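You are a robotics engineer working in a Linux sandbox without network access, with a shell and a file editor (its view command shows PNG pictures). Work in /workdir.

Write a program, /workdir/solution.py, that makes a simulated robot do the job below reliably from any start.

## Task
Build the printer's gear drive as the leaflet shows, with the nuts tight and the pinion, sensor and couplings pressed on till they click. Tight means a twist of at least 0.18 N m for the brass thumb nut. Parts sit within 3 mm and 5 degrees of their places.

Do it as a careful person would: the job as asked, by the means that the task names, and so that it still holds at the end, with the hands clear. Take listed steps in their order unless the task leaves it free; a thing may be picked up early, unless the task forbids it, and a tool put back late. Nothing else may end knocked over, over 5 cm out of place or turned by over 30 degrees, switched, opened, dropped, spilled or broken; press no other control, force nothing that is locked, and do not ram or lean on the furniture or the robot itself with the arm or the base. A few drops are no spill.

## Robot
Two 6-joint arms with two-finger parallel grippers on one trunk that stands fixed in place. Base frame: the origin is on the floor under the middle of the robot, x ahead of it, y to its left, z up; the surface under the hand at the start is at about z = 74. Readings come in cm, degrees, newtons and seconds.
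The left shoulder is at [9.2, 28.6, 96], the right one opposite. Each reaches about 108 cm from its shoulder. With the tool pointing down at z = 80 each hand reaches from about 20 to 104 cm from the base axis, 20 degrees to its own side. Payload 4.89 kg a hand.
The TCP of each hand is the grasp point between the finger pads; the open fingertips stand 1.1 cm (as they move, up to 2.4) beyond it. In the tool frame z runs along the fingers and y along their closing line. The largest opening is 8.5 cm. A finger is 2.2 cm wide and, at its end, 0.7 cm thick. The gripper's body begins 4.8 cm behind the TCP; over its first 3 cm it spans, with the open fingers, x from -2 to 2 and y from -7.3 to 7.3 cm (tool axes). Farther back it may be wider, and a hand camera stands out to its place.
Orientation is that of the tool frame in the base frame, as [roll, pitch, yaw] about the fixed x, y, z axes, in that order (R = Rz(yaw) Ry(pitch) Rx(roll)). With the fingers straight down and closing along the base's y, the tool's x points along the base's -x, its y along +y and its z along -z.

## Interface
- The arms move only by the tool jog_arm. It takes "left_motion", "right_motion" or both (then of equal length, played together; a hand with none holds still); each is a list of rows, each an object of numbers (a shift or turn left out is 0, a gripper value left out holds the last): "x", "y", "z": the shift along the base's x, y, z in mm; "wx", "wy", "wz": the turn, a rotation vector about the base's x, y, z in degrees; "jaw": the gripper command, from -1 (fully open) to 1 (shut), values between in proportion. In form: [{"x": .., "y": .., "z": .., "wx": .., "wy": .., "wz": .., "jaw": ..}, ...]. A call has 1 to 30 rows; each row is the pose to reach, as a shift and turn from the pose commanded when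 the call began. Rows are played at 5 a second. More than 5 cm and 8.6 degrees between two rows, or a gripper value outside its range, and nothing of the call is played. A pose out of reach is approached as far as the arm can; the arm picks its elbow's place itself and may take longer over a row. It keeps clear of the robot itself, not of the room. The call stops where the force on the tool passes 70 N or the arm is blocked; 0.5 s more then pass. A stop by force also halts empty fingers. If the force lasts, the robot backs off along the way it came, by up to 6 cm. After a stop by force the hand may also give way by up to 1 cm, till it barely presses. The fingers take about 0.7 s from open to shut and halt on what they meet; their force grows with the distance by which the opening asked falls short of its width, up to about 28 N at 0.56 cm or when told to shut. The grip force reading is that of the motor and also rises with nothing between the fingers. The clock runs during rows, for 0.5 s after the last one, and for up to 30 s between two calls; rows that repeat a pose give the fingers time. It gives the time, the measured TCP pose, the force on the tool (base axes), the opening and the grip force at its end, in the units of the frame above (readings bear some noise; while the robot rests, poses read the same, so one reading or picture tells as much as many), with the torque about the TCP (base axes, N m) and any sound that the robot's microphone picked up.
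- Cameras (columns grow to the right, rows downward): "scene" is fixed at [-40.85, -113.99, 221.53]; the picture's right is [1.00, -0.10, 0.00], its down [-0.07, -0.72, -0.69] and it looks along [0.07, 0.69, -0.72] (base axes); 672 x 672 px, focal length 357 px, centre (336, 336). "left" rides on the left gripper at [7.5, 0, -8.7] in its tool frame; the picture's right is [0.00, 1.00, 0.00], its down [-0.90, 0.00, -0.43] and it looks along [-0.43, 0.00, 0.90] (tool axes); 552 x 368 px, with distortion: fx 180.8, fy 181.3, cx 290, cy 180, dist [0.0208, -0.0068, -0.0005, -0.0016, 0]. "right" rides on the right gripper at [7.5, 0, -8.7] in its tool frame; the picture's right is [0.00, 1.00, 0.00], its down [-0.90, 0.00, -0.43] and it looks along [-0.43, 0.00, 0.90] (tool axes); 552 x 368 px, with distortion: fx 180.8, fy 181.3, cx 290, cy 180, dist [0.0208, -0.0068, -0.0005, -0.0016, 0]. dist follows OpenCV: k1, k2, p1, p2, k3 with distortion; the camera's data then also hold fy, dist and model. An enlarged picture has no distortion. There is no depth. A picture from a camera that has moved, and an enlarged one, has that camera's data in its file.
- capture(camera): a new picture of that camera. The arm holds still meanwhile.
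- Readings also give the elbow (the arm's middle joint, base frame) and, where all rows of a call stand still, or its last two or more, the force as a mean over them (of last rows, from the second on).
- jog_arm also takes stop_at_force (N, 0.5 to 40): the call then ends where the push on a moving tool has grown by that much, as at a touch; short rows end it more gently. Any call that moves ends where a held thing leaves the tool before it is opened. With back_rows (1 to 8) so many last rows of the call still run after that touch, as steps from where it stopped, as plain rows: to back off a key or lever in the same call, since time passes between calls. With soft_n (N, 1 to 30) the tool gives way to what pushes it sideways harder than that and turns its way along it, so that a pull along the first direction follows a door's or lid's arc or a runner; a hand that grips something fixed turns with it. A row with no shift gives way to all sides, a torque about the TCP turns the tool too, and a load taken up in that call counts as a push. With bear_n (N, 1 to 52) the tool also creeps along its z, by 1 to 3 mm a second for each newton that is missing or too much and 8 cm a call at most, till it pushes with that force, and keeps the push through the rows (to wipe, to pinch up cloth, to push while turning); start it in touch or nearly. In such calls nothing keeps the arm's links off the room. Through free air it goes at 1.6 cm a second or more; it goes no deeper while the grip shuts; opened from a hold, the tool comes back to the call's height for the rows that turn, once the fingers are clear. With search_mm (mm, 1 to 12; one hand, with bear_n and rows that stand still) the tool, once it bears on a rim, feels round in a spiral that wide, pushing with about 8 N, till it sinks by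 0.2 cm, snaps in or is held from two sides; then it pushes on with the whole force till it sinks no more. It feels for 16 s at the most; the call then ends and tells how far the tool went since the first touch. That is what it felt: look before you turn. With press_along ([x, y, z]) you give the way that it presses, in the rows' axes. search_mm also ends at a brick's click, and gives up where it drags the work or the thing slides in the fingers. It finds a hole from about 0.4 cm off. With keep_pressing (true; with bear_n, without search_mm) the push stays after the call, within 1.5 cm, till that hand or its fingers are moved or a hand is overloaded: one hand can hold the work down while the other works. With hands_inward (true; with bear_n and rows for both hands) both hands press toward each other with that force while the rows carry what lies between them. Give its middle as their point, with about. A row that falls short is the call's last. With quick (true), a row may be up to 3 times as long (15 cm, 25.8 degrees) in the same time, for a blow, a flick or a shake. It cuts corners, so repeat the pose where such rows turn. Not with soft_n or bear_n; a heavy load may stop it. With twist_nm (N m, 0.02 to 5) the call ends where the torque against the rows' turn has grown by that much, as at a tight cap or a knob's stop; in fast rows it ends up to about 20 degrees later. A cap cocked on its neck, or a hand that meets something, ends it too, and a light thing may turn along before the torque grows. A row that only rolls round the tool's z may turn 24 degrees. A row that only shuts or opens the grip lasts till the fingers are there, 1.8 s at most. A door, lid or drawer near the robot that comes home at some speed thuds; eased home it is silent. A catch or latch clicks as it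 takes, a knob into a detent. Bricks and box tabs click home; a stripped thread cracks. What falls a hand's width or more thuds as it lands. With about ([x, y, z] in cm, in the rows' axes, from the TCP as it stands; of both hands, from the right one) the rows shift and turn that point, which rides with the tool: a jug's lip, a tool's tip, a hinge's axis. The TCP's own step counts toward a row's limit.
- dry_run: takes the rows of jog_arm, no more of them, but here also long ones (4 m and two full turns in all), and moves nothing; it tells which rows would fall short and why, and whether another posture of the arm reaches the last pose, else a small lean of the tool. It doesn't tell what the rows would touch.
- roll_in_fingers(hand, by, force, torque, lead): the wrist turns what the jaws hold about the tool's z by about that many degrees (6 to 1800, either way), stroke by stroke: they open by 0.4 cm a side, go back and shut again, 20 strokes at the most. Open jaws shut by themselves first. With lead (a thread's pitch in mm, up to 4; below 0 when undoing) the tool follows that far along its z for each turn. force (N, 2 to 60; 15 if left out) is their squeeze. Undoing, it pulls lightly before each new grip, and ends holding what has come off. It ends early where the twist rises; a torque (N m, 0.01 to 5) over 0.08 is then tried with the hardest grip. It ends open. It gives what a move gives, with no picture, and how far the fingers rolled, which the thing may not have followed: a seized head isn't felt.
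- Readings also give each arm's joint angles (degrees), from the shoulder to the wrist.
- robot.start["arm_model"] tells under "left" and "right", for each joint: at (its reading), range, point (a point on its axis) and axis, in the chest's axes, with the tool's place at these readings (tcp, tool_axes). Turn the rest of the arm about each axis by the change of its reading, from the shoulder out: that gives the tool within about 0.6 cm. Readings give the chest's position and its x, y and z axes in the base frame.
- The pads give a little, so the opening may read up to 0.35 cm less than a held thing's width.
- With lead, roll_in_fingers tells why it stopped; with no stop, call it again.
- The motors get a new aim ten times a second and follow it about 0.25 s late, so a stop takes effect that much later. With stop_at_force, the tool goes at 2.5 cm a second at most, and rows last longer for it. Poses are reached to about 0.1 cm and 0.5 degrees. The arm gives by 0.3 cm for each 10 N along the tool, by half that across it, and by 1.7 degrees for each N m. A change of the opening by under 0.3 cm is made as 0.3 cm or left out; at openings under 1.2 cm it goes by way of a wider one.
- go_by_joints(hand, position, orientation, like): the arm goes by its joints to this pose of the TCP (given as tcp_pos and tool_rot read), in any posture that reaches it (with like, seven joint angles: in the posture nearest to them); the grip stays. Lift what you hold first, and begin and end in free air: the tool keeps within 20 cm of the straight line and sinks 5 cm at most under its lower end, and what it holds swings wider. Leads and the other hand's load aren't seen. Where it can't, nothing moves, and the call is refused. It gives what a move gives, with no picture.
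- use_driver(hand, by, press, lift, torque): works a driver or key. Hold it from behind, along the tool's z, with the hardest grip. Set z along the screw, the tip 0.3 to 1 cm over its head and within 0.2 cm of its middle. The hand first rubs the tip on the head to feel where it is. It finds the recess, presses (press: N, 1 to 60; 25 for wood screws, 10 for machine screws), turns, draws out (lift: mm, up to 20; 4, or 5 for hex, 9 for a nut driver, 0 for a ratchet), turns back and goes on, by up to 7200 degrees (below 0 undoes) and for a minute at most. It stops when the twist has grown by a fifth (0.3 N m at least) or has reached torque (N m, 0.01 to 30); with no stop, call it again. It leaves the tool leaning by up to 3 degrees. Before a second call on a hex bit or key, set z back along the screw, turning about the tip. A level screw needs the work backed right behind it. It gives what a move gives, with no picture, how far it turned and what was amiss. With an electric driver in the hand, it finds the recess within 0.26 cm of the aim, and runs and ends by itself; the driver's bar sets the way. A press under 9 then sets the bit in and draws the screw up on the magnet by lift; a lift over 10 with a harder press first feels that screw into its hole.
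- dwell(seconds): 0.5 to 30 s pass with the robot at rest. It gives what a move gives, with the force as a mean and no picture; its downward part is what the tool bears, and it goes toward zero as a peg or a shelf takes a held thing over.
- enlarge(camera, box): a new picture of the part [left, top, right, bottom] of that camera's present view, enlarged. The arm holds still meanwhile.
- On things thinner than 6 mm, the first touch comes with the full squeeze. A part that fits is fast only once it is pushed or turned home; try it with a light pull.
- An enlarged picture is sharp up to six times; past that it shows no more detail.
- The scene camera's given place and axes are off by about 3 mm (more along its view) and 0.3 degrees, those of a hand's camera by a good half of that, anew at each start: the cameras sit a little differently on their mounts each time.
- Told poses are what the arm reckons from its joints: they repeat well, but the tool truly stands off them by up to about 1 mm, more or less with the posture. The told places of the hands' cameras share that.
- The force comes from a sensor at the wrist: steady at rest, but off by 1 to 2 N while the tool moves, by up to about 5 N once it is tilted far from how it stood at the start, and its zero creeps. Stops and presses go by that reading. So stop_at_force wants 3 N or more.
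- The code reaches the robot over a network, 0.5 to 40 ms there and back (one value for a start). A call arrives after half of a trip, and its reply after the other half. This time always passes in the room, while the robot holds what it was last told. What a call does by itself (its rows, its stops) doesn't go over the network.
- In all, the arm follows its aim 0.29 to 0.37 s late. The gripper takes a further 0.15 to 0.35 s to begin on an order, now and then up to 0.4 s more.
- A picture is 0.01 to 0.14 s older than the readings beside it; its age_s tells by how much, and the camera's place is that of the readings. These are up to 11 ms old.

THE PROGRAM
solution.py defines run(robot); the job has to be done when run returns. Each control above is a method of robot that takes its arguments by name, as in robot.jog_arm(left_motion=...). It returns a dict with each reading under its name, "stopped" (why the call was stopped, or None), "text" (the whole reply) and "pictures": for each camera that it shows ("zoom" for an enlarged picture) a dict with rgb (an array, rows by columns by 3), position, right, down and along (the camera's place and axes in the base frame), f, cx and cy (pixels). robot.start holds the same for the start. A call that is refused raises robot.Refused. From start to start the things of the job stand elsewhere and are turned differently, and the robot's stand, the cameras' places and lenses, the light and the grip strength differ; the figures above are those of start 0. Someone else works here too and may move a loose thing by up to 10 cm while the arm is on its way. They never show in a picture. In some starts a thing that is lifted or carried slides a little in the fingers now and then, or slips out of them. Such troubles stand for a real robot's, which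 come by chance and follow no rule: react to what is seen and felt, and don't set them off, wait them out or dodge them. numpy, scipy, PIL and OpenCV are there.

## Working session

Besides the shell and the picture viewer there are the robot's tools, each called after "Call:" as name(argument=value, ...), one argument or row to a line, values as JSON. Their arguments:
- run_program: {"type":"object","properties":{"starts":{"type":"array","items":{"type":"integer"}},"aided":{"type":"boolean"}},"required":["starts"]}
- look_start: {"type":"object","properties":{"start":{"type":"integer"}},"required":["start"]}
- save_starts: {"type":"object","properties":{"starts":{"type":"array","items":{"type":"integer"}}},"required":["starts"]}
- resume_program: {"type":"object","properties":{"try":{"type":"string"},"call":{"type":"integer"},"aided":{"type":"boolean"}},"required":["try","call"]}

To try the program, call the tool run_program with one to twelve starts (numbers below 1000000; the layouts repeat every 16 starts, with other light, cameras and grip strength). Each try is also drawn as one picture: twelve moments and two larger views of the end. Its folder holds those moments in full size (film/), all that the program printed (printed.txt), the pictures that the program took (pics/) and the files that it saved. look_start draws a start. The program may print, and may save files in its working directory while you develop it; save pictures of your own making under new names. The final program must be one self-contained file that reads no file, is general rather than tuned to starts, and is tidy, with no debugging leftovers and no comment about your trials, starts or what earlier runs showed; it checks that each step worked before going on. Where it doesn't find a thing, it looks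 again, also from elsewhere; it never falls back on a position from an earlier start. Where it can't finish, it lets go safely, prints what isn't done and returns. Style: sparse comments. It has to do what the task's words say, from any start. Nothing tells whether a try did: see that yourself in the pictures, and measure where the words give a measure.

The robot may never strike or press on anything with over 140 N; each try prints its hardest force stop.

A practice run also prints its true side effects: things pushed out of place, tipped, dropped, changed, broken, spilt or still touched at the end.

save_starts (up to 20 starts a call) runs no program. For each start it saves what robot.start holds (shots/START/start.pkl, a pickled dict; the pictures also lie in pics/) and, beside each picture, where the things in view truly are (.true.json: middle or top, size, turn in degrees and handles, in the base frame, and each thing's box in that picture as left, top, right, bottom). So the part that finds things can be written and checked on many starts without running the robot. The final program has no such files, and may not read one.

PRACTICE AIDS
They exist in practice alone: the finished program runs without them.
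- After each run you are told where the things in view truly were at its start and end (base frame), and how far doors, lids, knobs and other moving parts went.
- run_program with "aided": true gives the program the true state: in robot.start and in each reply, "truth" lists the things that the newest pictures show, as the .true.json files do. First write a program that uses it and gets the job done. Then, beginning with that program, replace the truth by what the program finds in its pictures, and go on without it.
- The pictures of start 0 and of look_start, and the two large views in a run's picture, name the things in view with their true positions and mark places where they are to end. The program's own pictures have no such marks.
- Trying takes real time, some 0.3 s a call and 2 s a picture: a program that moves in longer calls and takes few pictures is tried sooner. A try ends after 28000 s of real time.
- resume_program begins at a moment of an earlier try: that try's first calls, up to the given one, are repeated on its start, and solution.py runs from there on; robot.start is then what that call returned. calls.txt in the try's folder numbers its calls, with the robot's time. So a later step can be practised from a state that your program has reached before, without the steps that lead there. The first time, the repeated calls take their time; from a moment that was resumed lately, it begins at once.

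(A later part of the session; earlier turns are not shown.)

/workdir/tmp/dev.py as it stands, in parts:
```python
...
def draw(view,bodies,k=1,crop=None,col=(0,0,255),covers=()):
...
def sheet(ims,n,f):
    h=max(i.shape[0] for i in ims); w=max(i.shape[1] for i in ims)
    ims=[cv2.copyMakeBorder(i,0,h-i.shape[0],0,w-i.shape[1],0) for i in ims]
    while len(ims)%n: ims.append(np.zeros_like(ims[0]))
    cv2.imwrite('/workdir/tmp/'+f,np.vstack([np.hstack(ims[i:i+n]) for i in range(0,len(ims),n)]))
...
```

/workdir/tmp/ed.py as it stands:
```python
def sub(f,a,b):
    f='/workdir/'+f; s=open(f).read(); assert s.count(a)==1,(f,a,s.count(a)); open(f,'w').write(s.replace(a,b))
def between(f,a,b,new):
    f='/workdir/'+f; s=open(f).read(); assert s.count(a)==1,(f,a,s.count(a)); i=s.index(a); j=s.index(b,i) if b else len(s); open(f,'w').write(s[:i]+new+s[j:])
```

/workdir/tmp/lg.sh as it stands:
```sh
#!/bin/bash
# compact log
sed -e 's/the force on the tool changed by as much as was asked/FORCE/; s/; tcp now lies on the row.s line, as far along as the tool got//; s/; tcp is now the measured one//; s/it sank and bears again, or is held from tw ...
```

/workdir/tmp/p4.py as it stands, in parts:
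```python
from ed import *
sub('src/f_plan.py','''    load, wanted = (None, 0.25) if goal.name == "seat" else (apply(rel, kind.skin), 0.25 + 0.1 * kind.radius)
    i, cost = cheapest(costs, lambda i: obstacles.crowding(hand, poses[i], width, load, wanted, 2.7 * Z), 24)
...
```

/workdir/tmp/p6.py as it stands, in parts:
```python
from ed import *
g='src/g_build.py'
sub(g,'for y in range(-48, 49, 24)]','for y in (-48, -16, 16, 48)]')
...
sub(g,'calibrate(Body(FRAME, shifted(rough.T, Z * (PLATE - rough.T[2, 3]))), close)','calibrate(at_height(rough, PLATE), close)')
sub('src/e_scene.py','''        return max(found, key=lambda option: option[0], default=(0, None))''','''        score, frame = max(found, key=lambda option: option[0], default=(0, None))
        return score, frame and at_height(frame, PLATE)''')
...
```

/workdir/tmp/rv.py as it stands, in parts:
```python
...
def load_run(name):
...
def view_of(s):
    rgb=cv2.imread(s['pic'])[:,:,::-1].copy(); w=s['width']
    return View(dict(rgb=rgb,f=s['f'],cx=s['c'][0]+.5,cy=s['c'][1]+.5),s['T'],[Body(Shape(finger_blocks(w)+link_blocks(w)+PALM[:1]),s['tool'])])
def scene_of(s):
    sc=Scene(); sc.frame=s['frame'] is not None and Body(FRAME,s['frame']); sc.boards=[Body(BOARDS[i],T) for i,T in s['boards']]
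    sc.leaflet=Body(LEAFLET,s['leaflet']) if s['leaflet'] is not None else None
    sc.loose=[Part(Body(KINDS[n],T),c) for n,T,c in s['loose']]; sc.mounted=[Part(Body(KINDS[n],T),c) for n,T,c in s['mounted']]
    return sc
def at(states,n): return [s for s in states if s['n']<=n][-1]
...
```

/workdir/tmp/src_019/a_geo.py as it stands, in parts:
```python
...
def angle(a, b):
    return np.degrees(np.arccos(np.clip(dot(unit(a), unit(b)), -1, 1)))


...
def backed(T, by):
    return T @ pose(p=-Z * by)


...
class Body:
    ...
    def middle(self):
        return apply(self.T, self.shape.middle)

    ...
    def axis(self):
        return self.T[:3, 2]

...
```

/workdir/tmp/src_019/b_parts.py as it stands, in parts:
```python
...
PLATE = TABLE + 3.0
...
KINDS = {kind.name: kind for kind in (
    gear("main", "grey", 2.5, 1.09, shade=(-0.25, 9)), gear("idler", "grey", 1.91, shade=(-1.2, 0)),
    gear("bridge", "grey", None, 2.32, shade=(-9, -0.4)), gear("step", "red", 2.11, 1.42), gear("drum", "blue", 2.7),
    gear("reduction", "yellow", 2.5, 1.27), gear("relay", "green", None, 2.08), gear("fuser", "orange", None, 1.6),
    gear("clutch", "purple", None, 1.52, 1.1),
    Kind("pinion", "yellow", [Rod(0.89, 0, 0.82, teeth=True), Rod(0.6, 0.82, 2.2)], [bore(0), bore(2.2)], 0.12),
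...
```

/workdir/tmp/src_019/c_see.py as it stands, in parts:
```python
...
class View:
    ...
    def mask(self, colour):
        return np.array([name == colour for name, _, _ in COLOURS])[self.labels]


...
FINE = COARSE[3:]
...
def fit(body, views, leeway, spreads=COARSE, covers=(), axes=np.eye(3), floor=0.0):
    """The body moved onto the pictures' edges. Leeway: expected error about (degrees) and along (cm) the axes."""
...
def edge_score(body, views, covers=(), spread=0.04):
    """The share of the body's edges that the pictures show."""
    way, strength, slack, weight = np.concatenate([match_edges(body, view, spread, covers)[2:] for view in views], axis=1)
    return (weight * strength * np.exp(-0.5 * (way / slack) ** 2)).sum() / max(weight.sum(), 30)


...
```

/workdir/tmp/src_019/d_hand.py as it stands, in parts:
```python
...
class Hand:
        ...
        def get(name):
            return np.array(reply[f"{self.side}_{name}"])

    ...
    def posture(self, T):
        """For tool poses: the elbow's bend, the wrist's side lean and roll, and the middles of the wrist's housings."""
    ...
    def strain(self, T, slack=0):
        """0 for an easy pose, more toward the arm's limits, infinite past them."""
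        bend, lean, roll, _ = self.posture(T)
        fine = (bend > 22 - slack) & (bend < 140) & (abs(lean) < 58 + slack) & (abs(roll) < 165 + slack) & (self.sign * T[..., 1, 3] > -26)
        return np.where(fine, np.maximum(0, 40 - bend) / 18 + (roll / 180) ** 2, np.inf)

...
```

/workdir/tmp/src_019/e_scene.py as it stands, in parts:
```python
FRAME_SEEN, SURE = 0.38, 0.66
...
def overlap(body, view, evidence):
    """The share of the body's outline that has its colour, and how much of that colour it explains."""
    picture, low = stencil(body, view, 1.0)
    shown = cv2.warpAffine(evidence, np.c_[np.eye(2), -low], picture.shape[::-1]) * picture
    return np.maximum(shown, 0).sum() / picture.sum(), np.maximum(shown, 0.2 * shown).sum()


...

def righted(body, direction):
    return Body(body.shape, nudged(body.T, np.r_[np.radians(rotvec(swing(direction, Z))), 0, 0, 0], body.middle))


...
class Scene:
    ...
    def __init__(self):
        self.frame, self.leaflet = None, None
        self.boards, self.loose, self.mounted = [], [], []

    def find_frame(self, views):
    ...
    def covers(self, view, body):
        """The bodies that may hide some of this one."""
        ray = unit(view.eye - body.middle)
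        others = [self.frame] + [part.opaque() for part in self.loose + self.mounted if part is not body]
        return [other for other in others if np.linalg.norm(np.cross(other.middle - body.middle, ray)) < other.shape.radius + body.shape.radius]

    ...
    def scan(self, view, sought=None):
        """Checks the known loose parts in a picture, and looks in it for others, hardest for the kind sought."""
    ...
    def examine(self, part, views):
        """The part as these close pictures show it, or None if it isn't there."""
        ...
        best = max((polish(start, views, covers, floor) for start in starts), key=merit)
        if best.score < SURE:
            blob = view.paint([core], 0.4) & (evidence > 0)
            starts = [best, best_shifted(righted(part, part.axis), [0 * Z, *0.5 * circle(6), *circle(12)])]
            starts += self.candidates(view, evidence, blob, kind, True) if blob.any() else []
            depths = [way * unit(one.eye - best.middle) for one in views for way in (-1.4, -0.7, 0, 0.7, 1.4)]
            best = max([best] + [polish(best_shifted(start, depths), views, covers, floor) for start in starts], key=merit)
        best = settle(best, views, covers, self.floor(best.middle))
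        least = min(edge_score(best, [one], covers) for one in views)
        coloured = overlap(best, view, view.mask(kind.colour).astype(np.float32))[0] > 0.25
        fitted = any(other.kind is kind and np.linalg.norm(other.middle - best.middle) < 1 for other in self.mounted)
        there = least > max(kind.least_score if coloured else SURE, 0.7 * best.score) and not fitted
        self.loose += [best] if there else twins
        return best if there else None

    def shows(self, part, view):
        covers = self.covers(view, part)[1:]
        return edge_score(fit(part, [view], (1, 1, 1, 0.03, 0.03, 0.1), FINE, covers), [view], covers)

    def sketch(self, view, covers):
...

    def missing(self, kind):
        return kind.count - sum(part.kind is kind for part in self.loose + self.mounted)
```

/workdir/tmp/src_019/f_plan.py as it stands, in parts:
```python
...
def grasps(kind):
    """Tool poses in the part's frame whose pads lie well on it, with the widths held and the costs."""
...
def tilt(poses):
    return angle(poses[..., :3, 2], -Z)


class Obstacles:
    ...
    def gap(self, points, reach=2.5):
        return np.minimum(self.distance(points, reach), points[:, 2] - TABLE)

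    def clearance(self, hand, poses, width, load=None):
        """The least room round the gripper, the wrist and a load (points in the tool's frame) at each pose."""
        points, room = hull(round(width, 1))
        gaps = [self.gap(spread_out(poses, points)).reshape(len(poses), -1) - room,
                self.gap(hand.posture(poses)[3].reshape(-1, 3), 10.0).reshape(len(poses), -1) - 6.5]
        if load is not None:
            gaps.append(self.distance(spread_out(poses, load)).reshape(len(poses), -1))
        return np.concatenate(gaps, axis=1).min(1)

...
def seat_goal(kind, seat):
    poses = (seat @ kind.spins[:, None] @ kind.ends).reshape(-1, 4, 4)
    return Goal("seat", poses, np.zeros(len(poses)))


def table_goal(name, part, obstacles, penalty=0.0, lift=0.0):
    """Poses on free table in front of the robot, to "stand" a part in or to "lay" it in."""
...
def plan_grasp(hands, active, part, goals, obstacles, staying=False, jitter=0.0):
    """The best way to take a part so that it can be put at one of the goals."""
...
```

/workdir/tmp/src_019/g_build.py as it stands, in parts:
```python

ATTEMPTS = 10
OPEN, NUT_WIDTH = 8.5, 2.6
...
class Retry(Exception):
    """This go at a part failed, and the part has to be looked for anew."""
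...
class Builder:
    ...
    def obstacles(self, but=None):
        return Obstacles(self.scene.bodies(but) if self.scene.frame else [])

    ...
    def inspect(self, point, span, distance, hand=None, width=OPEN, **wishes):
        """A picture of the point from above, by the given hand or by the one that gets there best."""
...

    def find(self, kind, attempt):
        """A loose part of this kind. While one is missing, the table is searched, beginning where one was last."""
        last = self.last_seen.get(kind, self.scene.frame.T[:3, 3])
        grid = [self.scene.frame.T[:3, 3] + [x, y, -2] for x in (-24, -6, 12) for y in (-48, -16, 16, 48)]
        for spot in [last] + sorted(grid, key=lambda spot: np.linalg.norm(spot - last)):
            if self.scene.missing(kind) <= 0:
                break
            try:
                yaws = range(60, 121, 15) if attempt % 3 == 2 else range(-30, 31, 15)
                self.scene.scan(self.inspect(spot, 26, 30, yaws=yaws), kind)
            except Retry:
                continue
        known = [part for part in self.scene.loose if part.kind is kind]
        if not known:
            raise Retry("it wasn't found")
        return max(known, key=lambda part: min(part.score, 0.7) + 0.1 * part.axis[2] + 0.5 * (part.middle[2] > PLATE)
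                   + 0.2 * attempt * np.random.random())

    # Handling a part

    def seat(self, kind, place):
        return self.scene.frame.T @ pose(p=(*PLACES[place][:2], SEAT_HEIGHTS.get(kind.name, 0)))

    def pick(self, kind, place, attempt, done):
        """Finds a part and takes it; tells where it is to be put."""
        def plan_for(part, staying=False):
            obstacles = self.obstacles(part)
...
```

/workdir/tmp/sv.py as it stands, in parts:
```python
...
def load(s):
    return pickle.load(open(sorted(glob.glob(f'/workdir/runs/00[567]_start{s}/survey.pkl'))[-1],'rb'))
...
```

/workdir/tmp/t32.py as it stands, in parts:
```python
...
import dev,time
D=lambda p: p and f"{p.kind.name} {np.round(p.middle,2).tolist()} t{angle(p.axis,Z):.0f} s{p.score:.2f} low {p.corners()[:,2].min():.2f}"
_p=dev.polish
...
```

```bash
cd /workdir/tmp && cat t31.py t30.py; python rv.py 019_start62 83 85 && cp m0.png m1.png; python rv.py 019_start65 495 497
```

```text
"""why no plan: RUN kind n"""
from rv import *
import time,types,collections
start=pickle.load(open(sorted(glob.glob('/workdir/shots/*/start.pkl'))[0],'rb'))
st=load_run(sys.argv[1]); kind=KINDS[sys.argv[2]]; s=at(st,int(sys.argv[3])); sc=scene_of(s)
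b=Builder(types.SimpleNamespace(start=start)); b.scene=sc; b.hand=b.left; b.hand.T=s['tool']
p=min([p for p in sc.loose if p.kind is kind],key=lambda p:np.linalg.norm(p.middle-s['point']))
p=sc.examine(p,[view_of(s)])
print([(q.kind.name,q.middle.round(1),round(q.score,2)) for q in sc.loose if np.linalg.norm(q.middle-p.middle)<12], p.axis.round(2), [x.T[:3,3].round(2) for x in sc.boards])
ob=b.obstacles(p)
holds,widths,costs=grasps(kind)
poses=((p.T@kind.spins)[:,None]@holds).reshape(-1,4,4); which=np.tile(np.arange(len(holds)),len(kind.spins))
k=tilt(poses)<62; poses,which=poses[k],which[k]
g=np.array([ob.clearance(b.left,T[None],widths[w])[0] for T,w in zip(poses,which)])
print(len(poses),(g>.06).sum(), {w:g[widths[which]==w].max().round(2) for w in set(widths[which])})
goal=table_goal('lay',p,ob,7.7)
c=collections.Counter()
for i in np.flatnonzero(g>.06):
    w=which[i]
    c[(round(float(tilt(holds[w]))),float(widths[w]),[bool(np.isfinite(h.strain(poses[i]))) for h in b.hands].__repr__(), [bool(np.isfinite(put_pose(h,kind,inv(holds[w]),widths[w],goal,ob)[1])) for h in b.hands].__repr__())]+=1
for k in sorted(c): print(k,c[k])
"""plan on recorded states: RUN:kind:n1[:n2]"""
from rv import *
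import time,types
start=pickle.load(open(sorted(glob.glob('/workdir/shots/*/start.pkl'))[0],'rb'))
for a in sys.argv[1:]:
    r,k,*ns=a.split(':'); st=load_run(r if '_' in r else '015_start'+r); kind=KINDS[k]; s=at(st,int(ns[0])); sc=scene_of(s)
    b=Builder(types.SimpleNamespace(start=start)); b.scene=sc; b.hand=b.left if s['side']=='left' else b.right; b.hand.T=s['tool']
    p=min([p for p in sc.loose if p.kind is kind],key=lambda p:np.linalg.norm(p.middle-s['point'])); vs=[]
    for n in ns: vs.append(view_of(at(st,int(n)))); p=p and sc.examine(p,vs)
    if not p: print(a,'gone'); continue
    sc.loose=[q for q in sc.loose if q is p or q.score>.55]
    ob=b.obstacles(p); t=time.time()
    place=k if k in PLACES else {'sensor':'tab','cover':'studs','coupling':'drum'}.get(k,'left stud')
    goals=[seat_goal(kind,b.seat(kind,place)),table_goal('stand',p,ob,4)]+[table_goal('lay',p,ob,7.7)]*int(p.axis[2]<.8)
    o=plan_grasp(b.hands,b.hand,p,goals,ob)
    print(a,np.round(p.middle,2),f't{angle(p.axis,Z):.0f} s{p.score:.2f}',o and (o.hand.side,o.goal.name,f"cost {o.cost:.2f} w {o.width} tilt {tilt(o.T):.0f} lean {tilt(inv(o.rel)):.0f} face {abs(o.rel[1,2])>.9}"),f'{time.time()-t:.1f}s')
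    if o:
        o.hand.T=o.T; t=time.time(); print('    way',np.round(way_out(o.hand,p,o.width,ob),1).tolist(),f'{time.time()-t:.1f}s')
```

```bash
cd /workdir && for d in runs/01[2-9]_start*; do m=$(grep -o "hardest press of base, trunk or arm so far: [0-9]* N" $d/log.txt 2>/dev/null | uniq | grep -o "[0-9]* N" | tr '\n' ' '); [ -n "$m" ] && echo "$d $m"; done; tmp/lg.sh 019_start63 | grep -m1 -B12 -A3 "hardest press" | cut -c1-260
```

```text
runs/019_start63 49 N 64 N 
[69 155s] right {'bear_n': 19} [86.54, 0.18, 80.3] F [-4.4, -1.8, 18.7] Tz 0.19 w 2.6 heard: snap
[71 159s] released [5.11, 1.36, 0.01] tilt 1
[73 161s] frame [81.81, -1.3] 0.14 sc 0.77
[73 161s] verified sensor 0.63 absent [('pinion', 0.33)]
[73 161s] == pinion pinion
[73 161s] plan ('right', 'stand', 'cost 9.31 w 1.2 tilt 60 lean 45 tip [-0.35, 0.0, 1.2]')
[75 166s] examine 1 pinion [72.85, -43.61, 74.93] tilt 90 sc 0.66
[75 166s] plan ('right', 'lay', 'cost 11.03 w 1.2 tilt 2 lean 90 tip [0.15, 0.0, 2.1]')
[77 170s] examine 2 pinion [72.85, -43.67, 75.37] tilt 95 sc 0.75
[77 170s] plan ('right', 'stand', 'cost 10.51 w 1.2 tilt 57 lean 38 tip [-0.43, 0.0, 1.03]')
[79 175s] examine 2 pinion [72.8, -43.66, 75.2] tilt 90 sc 0.63
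[79 175s] plan ('right', 'stand', 'cost 9.33 w 1.2 tilt 60 lean 30 tip [-0.59, 0.0, 1.02]')
[81 181s] right {'stop_at_force': 6} [70.96, -42.36, 77.35] F [-1.8, 0.5, -2.1] Tz 0.08 w 2.16 the right forearm leant on something, up to 49 N | hardest press of base, trunk or arm so far: 49 N
[82 182s] right {} [71.02, -42.34, 77.46] F [-2.4, 1.0, -1.4] Tz 0.07 w 1.11 the right forearm leant on something, up to 64 N | hardest press of base, trunk or arm so far: 64 N
[83 185s] right {'stop_at_force': 10} [71.1, -42.52, 80.99] F [-1.9, 0.9, -2.2] Tz 0.03 w 1.11 the right forearm leant on something, up to 64 N | hardest press of base, trunk or arm so far: 64 N
[84 190s] right {} [64.46, -0.78, 79.7] F [-0.6, 1.2, -0.5] Tz -0.07 w 1.11 hardest press of base, trunk or arm so far: 64 N
```

```bash
cd /workdir && sed -n 78,85p runs/019_start63/calls.txt | cut -c1-400; ls runs/019_start63/pics | sed -n 28,40p; cd tmp; cat > t40.py <<'E'
from rv import *
import types
start=pickle.load(open(sorted(glob.glob('/workdir/shots/*/start.pkl'))[0],'rb'))
st=load_run('019_start63'); s=at(st,79); h=Hand(types.SimpleNamespace(start=start),'right')
T=backed(s['tool'],-4.5); print(T); print(h.posture(T)); print(h.upper,h.fore,h.aside,h.neck,h.length)
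print(start['arm_model']['right'])
E
python t40.py; grep -h "leant\|rammed\|touched" /workdir/runs/*/log.txt | cut -c1-250 | head
```

```text
78 175.2 s jog_arm
79 175.2 s enlarge
80 178.5 s jog_arm
81 180.7 s jog_arm
82 182.2 s jog_arm
83 184.7 s jog_arm
84 190.3 s jog_arm
85 190.3 s enlarge
029_zoom.png
038_zoom.json
038_zoom.png
041_zoom.json
041_zoom.png
043_zoom.json
043_zoom.png
052_zoom.json
052_zoom.png
054_zoom.json
054_zoom.png
057_zoom.json
057_zoom.png
[[  0.367  -0.594   0.716  71.141]
 [ -0.412  -0.794  -0.447 -42.677]
 [  0.834  -0.131  -0.536  77.03 ]
 [  0.      0.      0.      1.   ]]
(np.float64(115.81763364880639), np.float64(-23.4148165813655), np.float64(-155.1221332484969), array([[ 53.809, -31.845,  90.015],
       [ 47.977, -31.445,  81.898],
       [ 47.062, -44.812,  81.898]]))
42.50451388180678 39.19362447003666 13.398020803950105 10.002881898103482 24.21472515703124
{'at': [23.31, 15.89, 0.0, 86.48, 102.39, 90.02, 23.31], 'range': [[-170.0, 170.0], [-95.0, 112.0], [0.0, 0.0], [2.0, 164.0], [-66.0, 273.0], [-170.0, 170.0], [-175.0, 175.0]], 'point': [[6.0, -42.0, 0.0], [0.54, -29.33, 0.0], [0.54, -29.33, 0.0], [16.41, -36.75, 40.88], [51.57, -21.6, 32.49], [46.55, -9.94, 32.49], [55.74, -5.98, 22.49]], 'axis': [[0.0, 0.0, 1.0], [-0.3957, 0.9184, 0.0], [0.0, 0.0, 0.0], [-0.3957, 0.9184, 0.0], [0.3957, -0.9184, 0.0], [-0.9184, -0.3957, -0.0004], [0.0006, -0.0002, -1.0]], 'slides': [False, False, False, False, False, False, False], 'tcp': [55.75, -5.99, 8.28], 'tool_axes': [[-1.0, 0.0, -0.0006], [0.0, 1.0, -0.0002], [0.0006, -0.0002, -1.0]]}
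[81 181s 370r]      jog_arm right {'stop_at_force': 6} [70.96, -42.36, 77.35] F [-1.8, 0.5, -2.1] Tz 0.08 w 2.16 the right forearm leant on something, up to 49 N | hardest press of base, trunk or arm so far: 49 N
[82 182s 373r]      jog_arm right {} [71.02, -42.34, 77.46] F [-2.4, 1.0, -1.4] Tz 0.07 w 1.11 the right forearm leant on something, up to 64 N | hardest press of base, trunk or arm so far: 64 N
[83 185s 378r]      jog_arm right {'stop_at_force': 10} [71.1, -42.52, 80.99] F [-1.9, 0.9, -2.2] Tz 0.03 w 1.11 the right forearm leant on something, up to 64 N | hardest press of base, trunk or arm so far: 64 N
```

View /workdir/runs/019_start63/film.png

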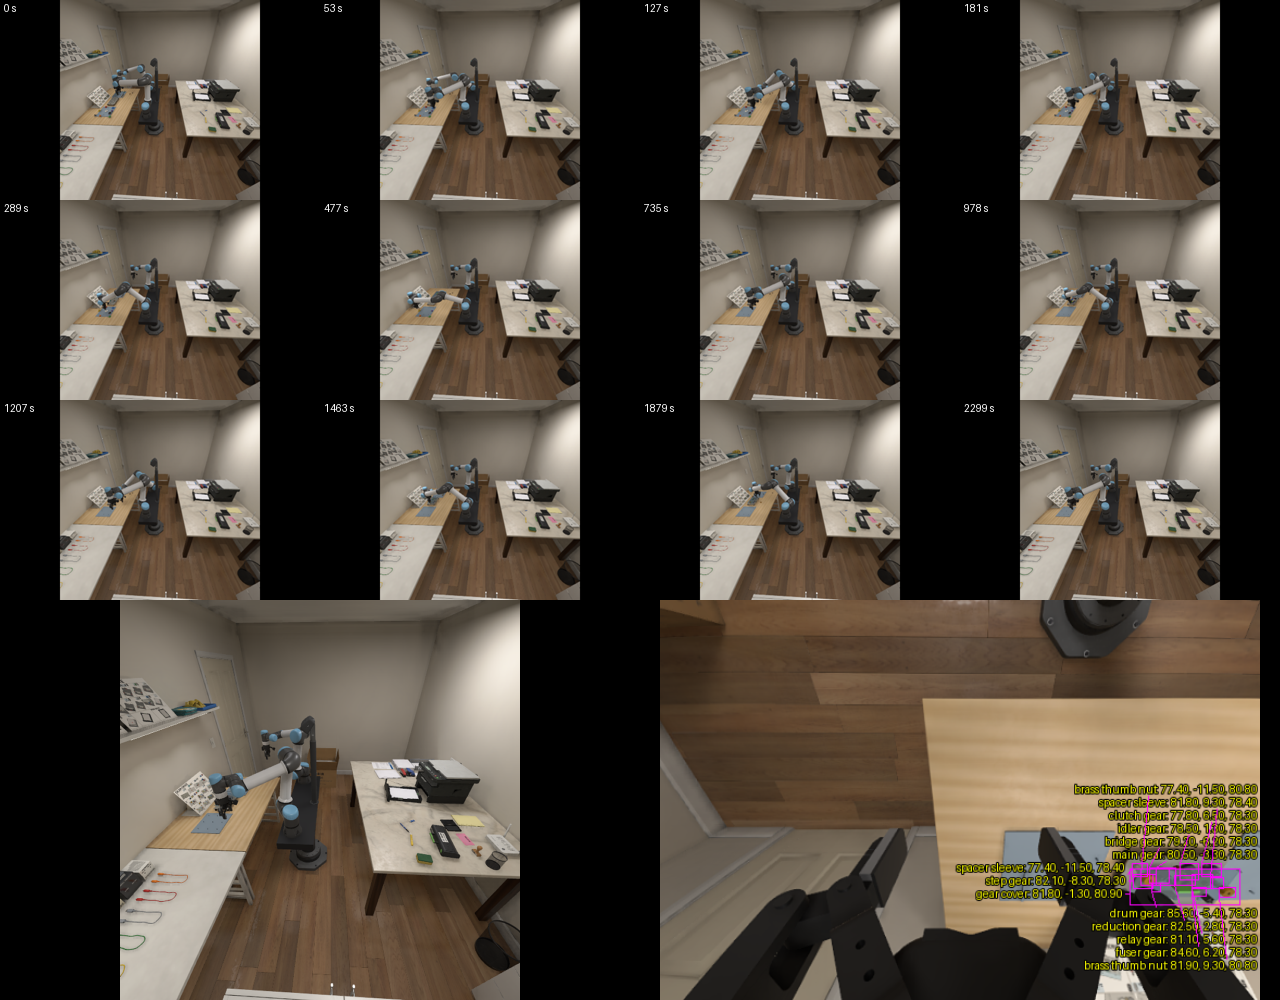

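```bash
cd /workdir/tmp; cat > t40.py <<'E'
from rv import *
import types
start=pickle.load(open(sorted(glob.glob('/workdir/shots/*/start.pkl'))[0],'rb'))
st=load_run('019_start63'); s=at(st,79); sc=scene_of(s); kind=KINDS['pinion']
b=Builder(types.SimpleNamespace(start=start)); b.scene=sc; b.hand=h=b.right; h.T=s['tool']
p=[p for p in sc.loose if p.kind is kind][0]; p=sc.examine(p,[view_of(at(st,75)),view_of(s)])
ob=b.obstacles(p); goals=[seat_goal(kind,b.seat(kind,'pinion')),table_goal('stand',p,ob,4),table_goal('lay',p,ob,7.7)]
o=plan_grasp(b.hands,h,p,goals,ob,True); print(o.cost,o.T, tilt(o.T)); print(h.posture(o.T))
# lowest housings over all recorded looks
import collections
for d in sorted(glob.glob('/workdir/runs/01[569]_start*')):
    try: st=load_run(os.path.basename(d))
    except Exception: continue
    low=[]
    for s in st:
        hh=b.left if s['side']=='left' else b.right
        T=backed(s['tool'],-4.5) if s['load'] is None and s['width']<4 else s['tool']
        low.append((round(float(hh.posture(T)[3][:,2].min()-74),1),s['n']))
    print(os.path.basename(d),sorted(low)[:4])
E
python t40.py | cut -c1-150
```

```text
9.333863277159482 [[  0.336  -0.589   0.735  71.04 ]
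 [ -0.387  -0.798  -0.463 -42.644]
 [  0.859  -0.129  -0.496  76.983]
 [  0.      0.      0.      1.   ]] 60.276604179822655
(np.float64(115.2462852460812), np.float64(-24.658900838624348), np.float64(-156.25344724301698), array([[ 53.243, -31.443,  88.989],
       [ 47.795, -31.112,  80.606],
       [ 46.984, -44.486,  80.606]]))
015_start19 [(14.0, 77), (14.7, 91), (17.1, 51), (19.7, 251)]
015_start20 [(13.5, 82), (14.5, 304), (14.7, 96), (14.8, 105)]
015_start21 [(14.4, 308), (14.6, 124), (14.7, 114), (16.9, 100)]
015_start22 [(14.7, 93), (14.7, 103), (16.4, 79), (17.4, 51)]
015_start23 [(14.7, 117), (15.3, 356), (15.4, 61), (16.0, 331)]
015_start25 [(15.4, 77), (17.0, 51), (17.3, 343), (18.1, 45)]
015_start26 [(14.7, 92), (15.0, 78), (17.3, 52), (19.3, 131)]
015_start27 [(14.7, 107), (17.0, 51), (17.0, 93), (18.5, 99)]
015_start30 [(13.2, 77), (14.7, 91), (14.7, 105), (17.1, 259)]
015_start31 [(13.8, 91), (14.5, 105), (15.4, 51), (16.6, 123)]
015_start45 [(40.3, 48), (40.3, 72), (40.4, 24), (40.4, 68)]
015_start48 [(9.0, 170), (14.8, 153), (15.4, 645), (16.8, 139)]
016_start50 [(13.0, 53), (14.9, 499), (15.3, 361), (16.8, 137)]
016_start51 [(17.1, 69), (17.3, 75), (22.4, 61), (26.8, 83)]
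016_start52 [(11.2, 81), (15.7, 527), (17.2, 51), (19.8, 521)]
016_start53 [(9.8, 876), (14.0, 241), (14.0, 247), (14.4, 881)]
016_start54 [(13.3, 164), (17.1, 79), (17.4, 51), (18.3, 85)]
016_start55 [(15.3, 53), (15.4, 95), (16.8, 279), (17.5, 320)]
016_start56 [(9.3, 64), (17.1, 210), (17.2, 395), (18.4, 270)]
016_start57 [(15.2, 77), (16.9, 51), (17.2, 361), (17.4, 309)]
016_start58 [(15.0, 79), (17.1, 52), (19.3, 118), (21.1, 284)]
016_start59 [(15.5, 93), (16.7, 45), (18.6, 99), (21.4, 51)]
016_start60 [(15.5, 63), (17.2, 323), (20.5, 222), (22.6, 69)]
016_start61 [(14.6, 93), (17.1, 52), (18.4, 99), (23.9, 46)]
019_start62 [(17.2, 51), (23.0, 45), (25.6, 97), (25.6, 121)]
019_start63 [(7.9, 79), (15.2, 51), (16.9, 644), (17.6, 465)]
019_start64 [(14.9, 101), (15.6, 107), (17.1, 51), (17.7, 356)]
019_start65 [(15.8, 91), (17.3, 51), (18.4, 97), (19.7, 349)]
019_start66 [(9.3, 165), (15.4, 470), (16.1, 136), (16.5, 434)]
019_start67 [(11.7, 77), (17.1, 51), (20.0, 230), (22.6, 83)]
019_start68 [(11.5, 79), (14.4, 295), (17.3, 51), (18.3, 317)]
019_start69 [(14.5, 290), (14.5, 345), (14.7, 92), (16.5, 494)]
019_start70 [(17.2, 51), (18.1, 79), (18.6, 85), (21.5, 45)]
019_start71 [(15.2, 94), (17.3, 52), (18.4, 100), (23.8, 46)]
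019_start72 [(13.2, 63), (15.3, 374), (17.1, 199), (19.8, 193)]
019_start73 [(12.2, 77), (12.5, 45), (17.2, 303), (17.3, 51)]
```

```bash
cd /workdir/tmp; cat > p41.py <<'E'
from ed import *
sub('src/f_plan.py',"self.gap(hand.posture(poses)[3].reshape(-1, 3), 10.0).reshape(len(poses), -1) - 6.5]","self.gap(hand.posture(poses)[3].reshape(-1, 3), 12.0).reshape(len(poses), -1) - 9.0]")
# lenient two-view check
sub('src/e_scene.py','''def righted(body, direction):''','''def likeness(body, view, covers):
    """The body's score in one picture, allowing for a little error in the camera's place."""
    return edge_score(fit(body, [view], (1, 1, 1, 0.03, 0.03, 0.1), FINE, covers), [view], covers)


def righted(body, direction):''')
sub('src/e_scene.py','''        covers = self.covers(view, part)[1:]
        return edge_score(fit(part, [view], (1, 1, 1, 0.03, 0.03, 0.1), FINE, covers), [view], covers)
''','''        return likeness(part, view, self.covers(view, part)[1:])
''')
sub('src/e_scene.py',"least = min(edge_score(best, [one], covers) for one in views)","least = min(max(edge_score(best, [one], covers), likeness(best, one, covers) - 0.12) for one in views)")
# doubt
sub('src/e_scene.py',"        self.boards, self.loose, self.mounted = [], [], []\n","        self.boards, self.loose, self.mounted, self.refuted = [], [], [], []\n")
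sub('src/e_scene.py','''        self.loose += [best] if there else twins
''','''        self.loose += [best] if there else twins
        self.refuted += [] if there else [part]
''')
sub('src/e_scene.py','''    def missing(self, kind):''','''    def credit(self, part):
        """A part's score, less for each time that it was looked for there in vain."""
        vain = sum(other.kind is part.kind and np.linalg.norm(other.middle - part.middle) < 2.5 for other in self.refuted)
        return part.score - 0.15 * vain

    def withdraw(self, kind, least):
        """Strikes the doubtful parts of this kind off the list, and tells them."""
        doubtful = [part for part in self.loose if part.kind is kind and self.credit(part) < least]
        self.loose = [part for part in self.loose if part not in doubtful]
        return doubtful

    def missing(self, kind):''')
between('src/g_build.py','    def find(self, kind, attempt):','    # Handling a part','''    def find(self, kind, attempt):
        """A loose part of this kind. While one is missing or in doubt, the table is searched, beginning where one was last."""
        scene, least = self.scene, 0.6 if attempt % 3 == 2 else 0.35
        last, doubtful = self.last_seen.get(kind, scene.frame.T[:3, 3]), scene.withdraw(kind, least)
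        grid = [scene.frame.T[:3, 3] + [x, y, -2] for x in (-24, -6, 12) for y in (-48, -16, 16, 48)]
        for spot in [last] + sorted(grid, key=lambda spot: np.linalg.norm(spot - last)):
            if scene.missing(kind) <= 0:
                break
            try:
                yaws = range(60, 121, 15) if attempt % 4 == 3 else range(-30, 31, 15)
                scene.scan(self.inspect(spot, 26, 30, yaws=yaws), kind)
            except Retry:
                continue
            doubtful += scene.withdraw(kind, least)
        if scene.missing(kind) > 0 and doubtful:
            scene.loose.append(max(doubtful, key=scene.credit))
        known = [part for part in scene.loose if part.kind is kind]
        if not known:
            raise Retry("it wasn't found")
        return max(known, key=lambda part: min(scene.credit(part), 0.7) + 0.1 * part.axis[2] + 0.3 * (part.middle[2] > PLATE)
                   + 0.05 * attempt * np.random.random())

''')
sub('src/g_build.py',"ATTEMPTS = 10","ATTEMPTS = 14")
E
cat ed.py; python p41.py; for a in 019_start68:sleeve:293:295 019_start63:sleeve:449:451 019_start68:sleeve:305:307 019_start68:sleeve:315:317 019_start68:sleeve:327:329 019_start69:sleeve:318:320 019_start64:sensor:58:60 019_start66:pinion:163:165 019_start63:step:160:162; do python t32.py $a | grep "=>\|start" | tr '\n' ' ' | cut -c1-250; echo; done
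```

```text
def sub(f,a,b):
    f='/workdir/'+f; s=open(f).read(); assert s.count(a)==1,(f,a,s.count(a)); open(f,'w').write(s.replace(a,b))
def between(f,a,b,new):
    f='/workdir/'+f; s=open(f).read(); assert s.count(a)==1,(f,a,s.count(a)); i=s.index(a); j=s.index(b,i) if b else len(s); open(f,'w').write(s[:i]+new+s[j:])
019_start68:sleeve:293:295 sleeve [77.65, -41.59, 74.62] t89 s0.79 low 73.90   => sleeve [77.71, -41.53, 74.7] t90 s0.73 low 74.00   => None 

019_start63:sleeve:449:451 sleeve [64.69, 0.38, 74.63] t90 s0.60 low 73.93   => sleeve [64.67, 0.32, 74.69] t90 s0.65 low 74.00   => None 

019_start68:sleeve:305:307 sleeve [94.83, -34.72, 77.32] t69 s0.50 low 76.16   => sleeve [95.17, -35.04, 78.74] t85 s0.63 low 77.92   => None 

019_start68:sleeve:315:317 sleeve [95.01, -35.56, 76.83] t80 s0.59 low 75.90   => sleeve [95.19, -35.16, 78.21] t93 s0.63 low 77.43   => None 

019_start68:sleeve:327:329 sleeve [95.07, -35.04, 76.51] t73 s0.58 low 75.44   => sleeve [95.21, -35.12, 77.93] t86 s0.61 low 77.13   => None 

019_start69:sleeve:318:320 sleeve [57.05, 1.01, 74.62] t90 s0.60 low 73.93   => sleeve [57.08, 1.05, 74.69] t90 s0.58 low 74.00   => None 

019_start64:sensor:58:60 sensor [57.98, -0.02, 75.3] t0 s0.60 low 74.20   => sensor [57.91, 0.05, 75.12] t2 s0.73 low 73.99   => None 

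019_start66:pinion:163:165 pinion [72.78, -0.59, 75.09] t179 s0.82 low 73.98   => pinion [72.76, -0.57, 75.1] t180 s0.77 low 74.00   => None 

019_start63:step:160:162 step [87.57, 17.29, 75.95] t2 s0.88 low 74.53   => step [87.56, 17.24, 75.95] t0 s0.86 low 74.60   => None 
```

```bash
cd /workdir/tmp; cat > t42.py <<'E'
from rv import *
import dev
D=lambda p: p and f"{p.kind.name} {np.round(p.middle,2).tolist()} t{angle(p.axis,Z):.0f} s{p.score:.2f}"
_s=dev.settle; ims=[]
def se(part,views,covers,floor):
    o=_s(part,views,covers,floor); v=views[-1]
    print('   settle',D(part),'->',D(o),[(round(edge_score(o,[x],covers),2),round(likeness(o,x,covers),2)) for x in views],'col',round(overlap(o,v,v.mask(o.kind.colour).astype(np.float32))[0],2))
    if len(views)>1: ims.extend(draw(x,[o],2,crop=2.5) for x in views)
    return o
dev.settle=se
for a in sys.argv[1:]:
    r,k,*ns=a.split(':'); st=load_run(r); kind=KINDS[k]; s=at(st,int(ns[0])); sc=scene_of(s)
    p=min([p for p in sc.loose if p.kind is kind],key=lambda p:np.linalg.norm(p.middle-s['point'])); vs=[]; print(a,D(p))
    for n in ns:
        vs.append(view_of(at(st,int(n)))); p=p and sc.examine(p,vs); print('  =>',D(p))
sheet(ims,6,'m0.png')
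E
python t42.py 019_start68:sleeve:293:295 019_start63:sleeve:449:451 019_start68:sleeve:305:307 019_start69:sleeve:318:320 019_start64:sensor:58:60 019_start66:pinion:163:165 | cut -c1-220
```

```text
019_start68:sleeve:293:295 sleeve [77.65, -41.59, 74.62] t89 s0.79
   settle sleeve [77.72, -41.58, 74.73] t95 s0.74 -> sleeve [77.71, -41.53, 74.7] t90 s0.73 [(np.float64(0.73), np.float64(0.73))] col 0.74
  => sleeve [77.71, -41.53, 74.7] t90 s0.73
   settle sleeve [77.64, -41.71, 74.7] t90 s0.62 -> sleeve [77.66, -41.72, 74.7] t90 s0.61 [(np.float64(0.32), np.float64(0.34)), (np.float64(0.81), np.float64(0.82))] col 0.65
  => None
019_start63:sleeve:449:451 sleeve [64.69, 0.38, 74.63] t90 s0.60
   settle sleeve [64.67, 0.32, 74.73] t91 s0.66 -> sleeve [64.67, 0.32, 74.69] t90 s0.65 [(np.float64(0.65), np.float64(0.65))] col 0.65
  => sleeve [64.67, 0.32, 74.69] t90 s0.65
   settle sleeve [64.68, 0.34, 74.67] t90 s0.71 -> sleeve [64.66, 0.35, 74.69] t90 s0.70 [(np.float64(0.58), np.float64(0.61)), (np.float64(0.8), np.float64(0.82))] col 0.24
  => None
019_start68:sleeve:305:307 sleeve [94.83, -34.72, 77.32] t69 s0.50
   settle sleeve [95.17, -35.04, 78.74] t85 s0.63 -> sleeve [95.17, -35.04, 78.74] t85 s0.63 [(np.float64(0.63), np.float64(0.64))] col 0.53
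  => sleeve [95.17, -35.04, 78.74] t85 s0.63
   settle sleeve [94.84, -35.33, 76.05] t85 s0.34 -> sleeve [94.84, -35.33, 76.05] t85 s0.34 [(np.float64(0.46), np.float64(0.47)), (np.float64(0.2), np.float64(0.2))] col 0.98
  => None
019_start69:sleeve:318:320 sleeve [57.05, 1.01, 74.62] t90 s0.60
   settle sleeve [57.04, 1.08, 74.74] t85 s0.63 -> sleeve [57.08, 1.05, 74.69] t90 s0.58 [(np.float64(0.58), np.float64(0.58))] col 0.65
  => sleeve [57.08, 1.05, 74.69] t90 s0.58
   settle sleeve [57.09, 1.05, 74.66] t90 s0.70 -> sleeve [57.07, 1.07, 74.69] t90 s0.69 [(np.float64(0.56), np.float64(0.57)), (np.float64(0.79), np.float64(0.79))] col 0.21
  => None
019_start64:sensor:58:60 sensor [57.98, -0.02, 75.3] t0 s0.60
   settle sensor [57.91, 0.05, 75.12] t2 s0.73 -> sensor [57.91, 0.05, 75.12] t2 s0.73 [(np.float64(0.73), np.float64(0.73))] col 0.81
  => sensor [57.91, 0.05, 75.12] t2 s0.73
   settle sensor [57.93, 0.11, 75.11] t5 s0.41 -> sensor [57.93, 0.11, 75.11] t5 s0.41 [(np.float64(0.71), np.float64(0.71)), (np.float64(0.01), np.float64(0.01))] col 0.0
  => None
019_start66:pinion:163:165 pinion [72.78, -0.59, 75.09] t179 s0.82
   settle pinion [72.78, -0.57, 75.07] t179 s0.79 -> pinion [72.76, -0.57, 75.1] t180 s0.77 [(np.float64(0.77), np.float64(0.77))] col 0.67
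  => pinion [72.76, -0.57, 75.1] t180 s0.77
   settle pinion [72.79, -0.64, 75.02] t1 s0.74 -> pinion [72.75, -0.66, 75.1] t0 s0.69 [(np.float64(0.45), np.float64(0.47)), (np.float64(0.87), np.float64(0.87))] col 0.85
  => None
```

View /workdir/tmp/m0.png

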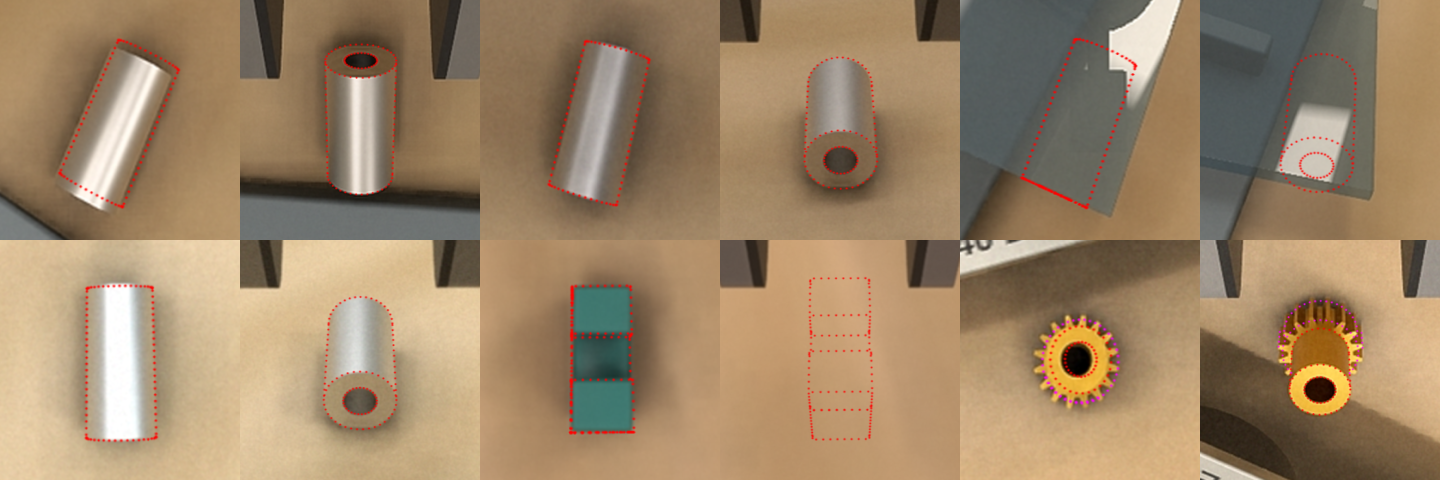

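```bash
cd /workdir/tmp; cat > p43.py <<'E'
from ed import *
sub('src/e_scene.py','''def likeness(body, view, covers):
    """The body's score in one picture, allowing for a little error in the camera's place."""
    return edge_score(fit(body, [view], (1, 1, 1, 0.03, 0.03, 0.1), FINE, covers), [view], covers)


''','')
sub('src/e_scene.py','''        return likeness(part, view, self.covers(view, part)[1:])
''','''        covers = self.covers(view, part)[1:]
        return edge_score(fit(part, [view], (1, 1, 1, 0.03, 0.03, 0.1), FINE, covers), [view], covers)
''')
sub('src/e_scene.py',"least = min(max(edge_score(best, [one], covers), likeness(best, one, covers) - 0.12) for one in views)","scores = [edge_score(best, [one], covers) for one in views]")
sub('src/e_scene.py',"there = least > max(kind.least_score if coloured else SURE, 0.7 * best.score) and not fitted","there = not fitted and (scores[-1] > SURE or coloured and min(scores) > max(kind.least_score, 0.7 * best.score))")
E
python p43.py; sed -i 's/round(likeness(o,x,covers),2)/0/' t42.py;  python t42.py 019_start68:sleeve:293:295 019_start63:sleeve:449:451 019_start68:sleeve:305:307 019_start69:sleeve:318:320 019_start64:sensor:58:60 019_start66:pinion:163:165 | grep -v settle | cut -c1-220; python t31.py 019_start65 nut 495;  python t31.py 019_start62 sensor 83
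```

```text
019_start68:sleeve:293:295 sleeve [77.65, -41.59, 74.62] t89 s0.79
  => sleeve [77.71, -41.53, 74.7] t90 s0.73
  => sleeve [77.66, -41.72, 74.7] t90 s0.61
019_start63:sleeve:449:451 sleeve [64.69, 0.38, 74.63] t90 s0.60
  => sleeve [64.67, 0.32, 74.69] t90 s0.65
  => sleeve [64.66, 0.35, 74.69] t90 s0.70
019_start68:sleeve:305:307 sleeve [94.83, -34.72, 77.32] t69 s0.50
  => sleeve [95.17, -35.04, 78.74] t85 s0.63
  => None
019_start69:sleeve:318:320 sleeve [57.05, 1.01, 74.62] t90 s0.60
  => sleeve [57.08, 1.05, 74.69] t90 s0.58
  => sleeve [57.07, 1.07, 74.69] t90 s0.69
019_start64:sensor:58:60 sensor [57.98, -0.02, 75.3] t0 s0.60
  => sensor [57.91, 0.05, 75.12] t2 s0.73
  => None
019_start66:pinion:163:165 pinion [72.78, -0.59, 75.09] t179 s0.82
  => pinion [72.76, -0.57, 75.1] t180 s0.77
  => pinion [72.75, -0.66, 75.1] t0 s0.69
[('nut', array([ 82.5, -18.9,  74.7]), np.float64(0.89))] [0. 0. 1.] [array([ 81.38, -35.8 ,  74.6 ]), array([81.39, 23.12, 74.6 ])]
16584 72 {np.float64(2.6): np.float64(0.32)}
(7, 2.6, '[False, True]', '[False, False]') 10
(13, 2.6, '[False, True]', '[False, False]') 12
(20, 2.6, '[False, True]', '[False, False]') 17
(30, 2.6, '[False, True]', '[False, False]') 8
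(30, 2.6, '[False, True]', '[True, True]') 5
(38, 2.6, '[False, True]', '[False, False]') 4
(38, 2.6, '[False, True]', '[True, True]') 4
(45, 2.6, '[False, True]', '[False, False]') 5
(45, 2.6, '[False, True]', '[True, True]') 3
(52, 2.6, '[False, True]', '[False, False]') 3
(60, 2.6, '[False, False]', '[False, False]') 1
[('sensor', array([93.9, -4.7, 75.1]), np.float64(0.74))] [ 0.  0. -1.] [array([ 81.45, -35.72,  74.6 ]), array([81.35, 23.21, 74.6 ])]
2264 230 {np.float64(1.2): np.float64(1.05), np.float64(2.6): np.float64(0.92)}
(135, 1.2, '[True, False]', '[False, False]') 44
(150, 1.2, '[True, False]', '[False, False]') 144
(150, 2.6, '[False, False]', '[False, False]') 31
(150, 2.6, '[False, True]', '[False, False]') 11
```

View /workdir/tmp/m1.png

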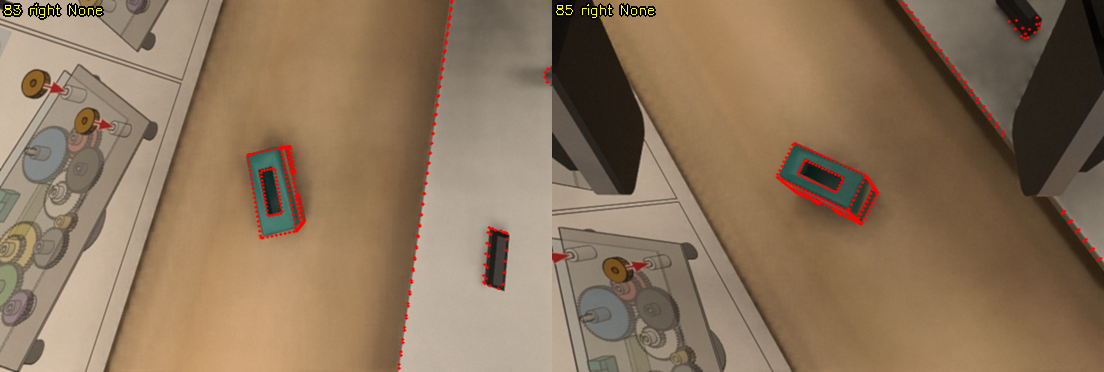

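```bash
cd /workdir/tmp; python t30.py 019_start65:nut:495 019_start65:nut:495:497 019_start62:sensor:83; cat > t44.py <<'E'
from rv import *
import types
start=pickle.load(open(sorted(glob.glob('/workdir/shots/*/start.pkl'))[0],'rb'))
st=load_run('019_start65'); kind=KINDS['nut']; s=at(st,495); sc=scene_of(s)
b=Builder(types.SimpleNamespace(start=start)); b.scene=sc; b.hand=h=b.right; h.T=s['tool']
p=[p for p in sc.loose if p.kind is kind][0]; p=sc.examine(p,[view_of(s)]); ob=b.obstacles(p)
print([(q.kind.name,q.middle.round(1)) for q in sc.loose])
holds,widths,costs=grasps(kind)
poses=((p.T@kind.spins)[:,None]@holds).reshape(-1,4,4); which=np.tile(np.arange(len(holds)),len(kind.spins))
k=tilt(poses)<62; poses,which=poses[k],which[k]
g=np.array([ob.clearance(h,T[None],widths[w])[0] for T,w in zip(poses,which)])
for i in np.flatnonzero(g>.06)[::4]:
    T=poses[i]; print(round(float(tilt(T))),T[:3,2].round(2),T[:3,1].round(2),g[i].round(2),ob.clearance(h,backed(T,2.2)[None],2.6).round(2),h.strain(T).round(2))
E
python t44.py
```

```text
019_start65:nut:495 [ 82.52 -18.85  74.75] t0 s0.89 None 10.8s
019_start65:nut:495:497 [ 82.52 -18.8   74.75] t0 s0.74 None 11.2s
019_start62:sensor:83 [93.89 -4.7  75.1 ] t180 s0.74 None 0.4s
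[('coupling', array([ 54.8, -49.6,  74.8])), ('coupling', array([ 67. , -52.3,  74.9])), ('nut', array([ 82.5, -18.9,  74.7]))]
45 [ 0.    0.71 -0.71] [-1.  0.  0.] 0.12 [0.78] 0.3
38 [ 0.    0.62 -0.79] [-1.  0.  0.] 0.17 [0.69] 0.29
30 [ 0.    0.5  -0.87] [-1.  0.  0.] 0.11 [0.55] 0.27
20 [ 0.    0.34 -0.94] [-1.  0.  0.] 0.06 [0.31] 0.25
20 [ 0.    0.34 -0.94] [-1.  0.  0.] 0.32 [0.5] 0.25
13 [ 0.    0.22 -0.97] [-1.  0.  0.] 0.3 [0.51] 0.24
13 [ 0.    0.22 -0.97] [-1.  0.  0.] 0.25 [0.34] 0.24
7 [ 0.    0.12 -0.99] [-1.  0.  0.] 0.11 [0.32] 0.23
7 [ 0.    0.12 -0.99] [ 1. -0. -0.] 0.29 [0.36] 0.27
7 [ 0.    0.12 -0.99] [ 1. -0. -0.] 0.07 [0.31] 0.27
13 [ 0.    0.22 -0.97] [ 1. -0. -0.] 0.29 [0.36] 0.26
20 [ 0.    0.34 -0.94] [ 1. -0. -0.] 0.12 [0.72] 0.25
20 [ 0.    0.34 -0.94] [ 1. -0. -0.] 0.23 [0.44] 0.25
30 [ 0.    0.5  -0.87] [ 1. -0. -0.] 0.12 [1.07] 0.23
30 [ 0.    0.5  -0.87] [ 1. -0. -0.] 0.11 [0.55] 0.23
38 [ 0.    0.62 -0.79] [ 1. -0. -0.] 0.17 [0.69] 0.22
45 [ 0.    0.71 -0.71] [ 1. -0. -0.] 0.15 [1.06] 0.2
52 [ 0.    0.79 -0.62] [ 1. -0. -0.] 0.15 [1.1] 0.18
```

View /workdir/runs/019_start65/pics/495_zoom.png

```text
The path /workdir/runs/019_start65/pics/495_zoom.png does not exist. Please provide a valid path.
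```

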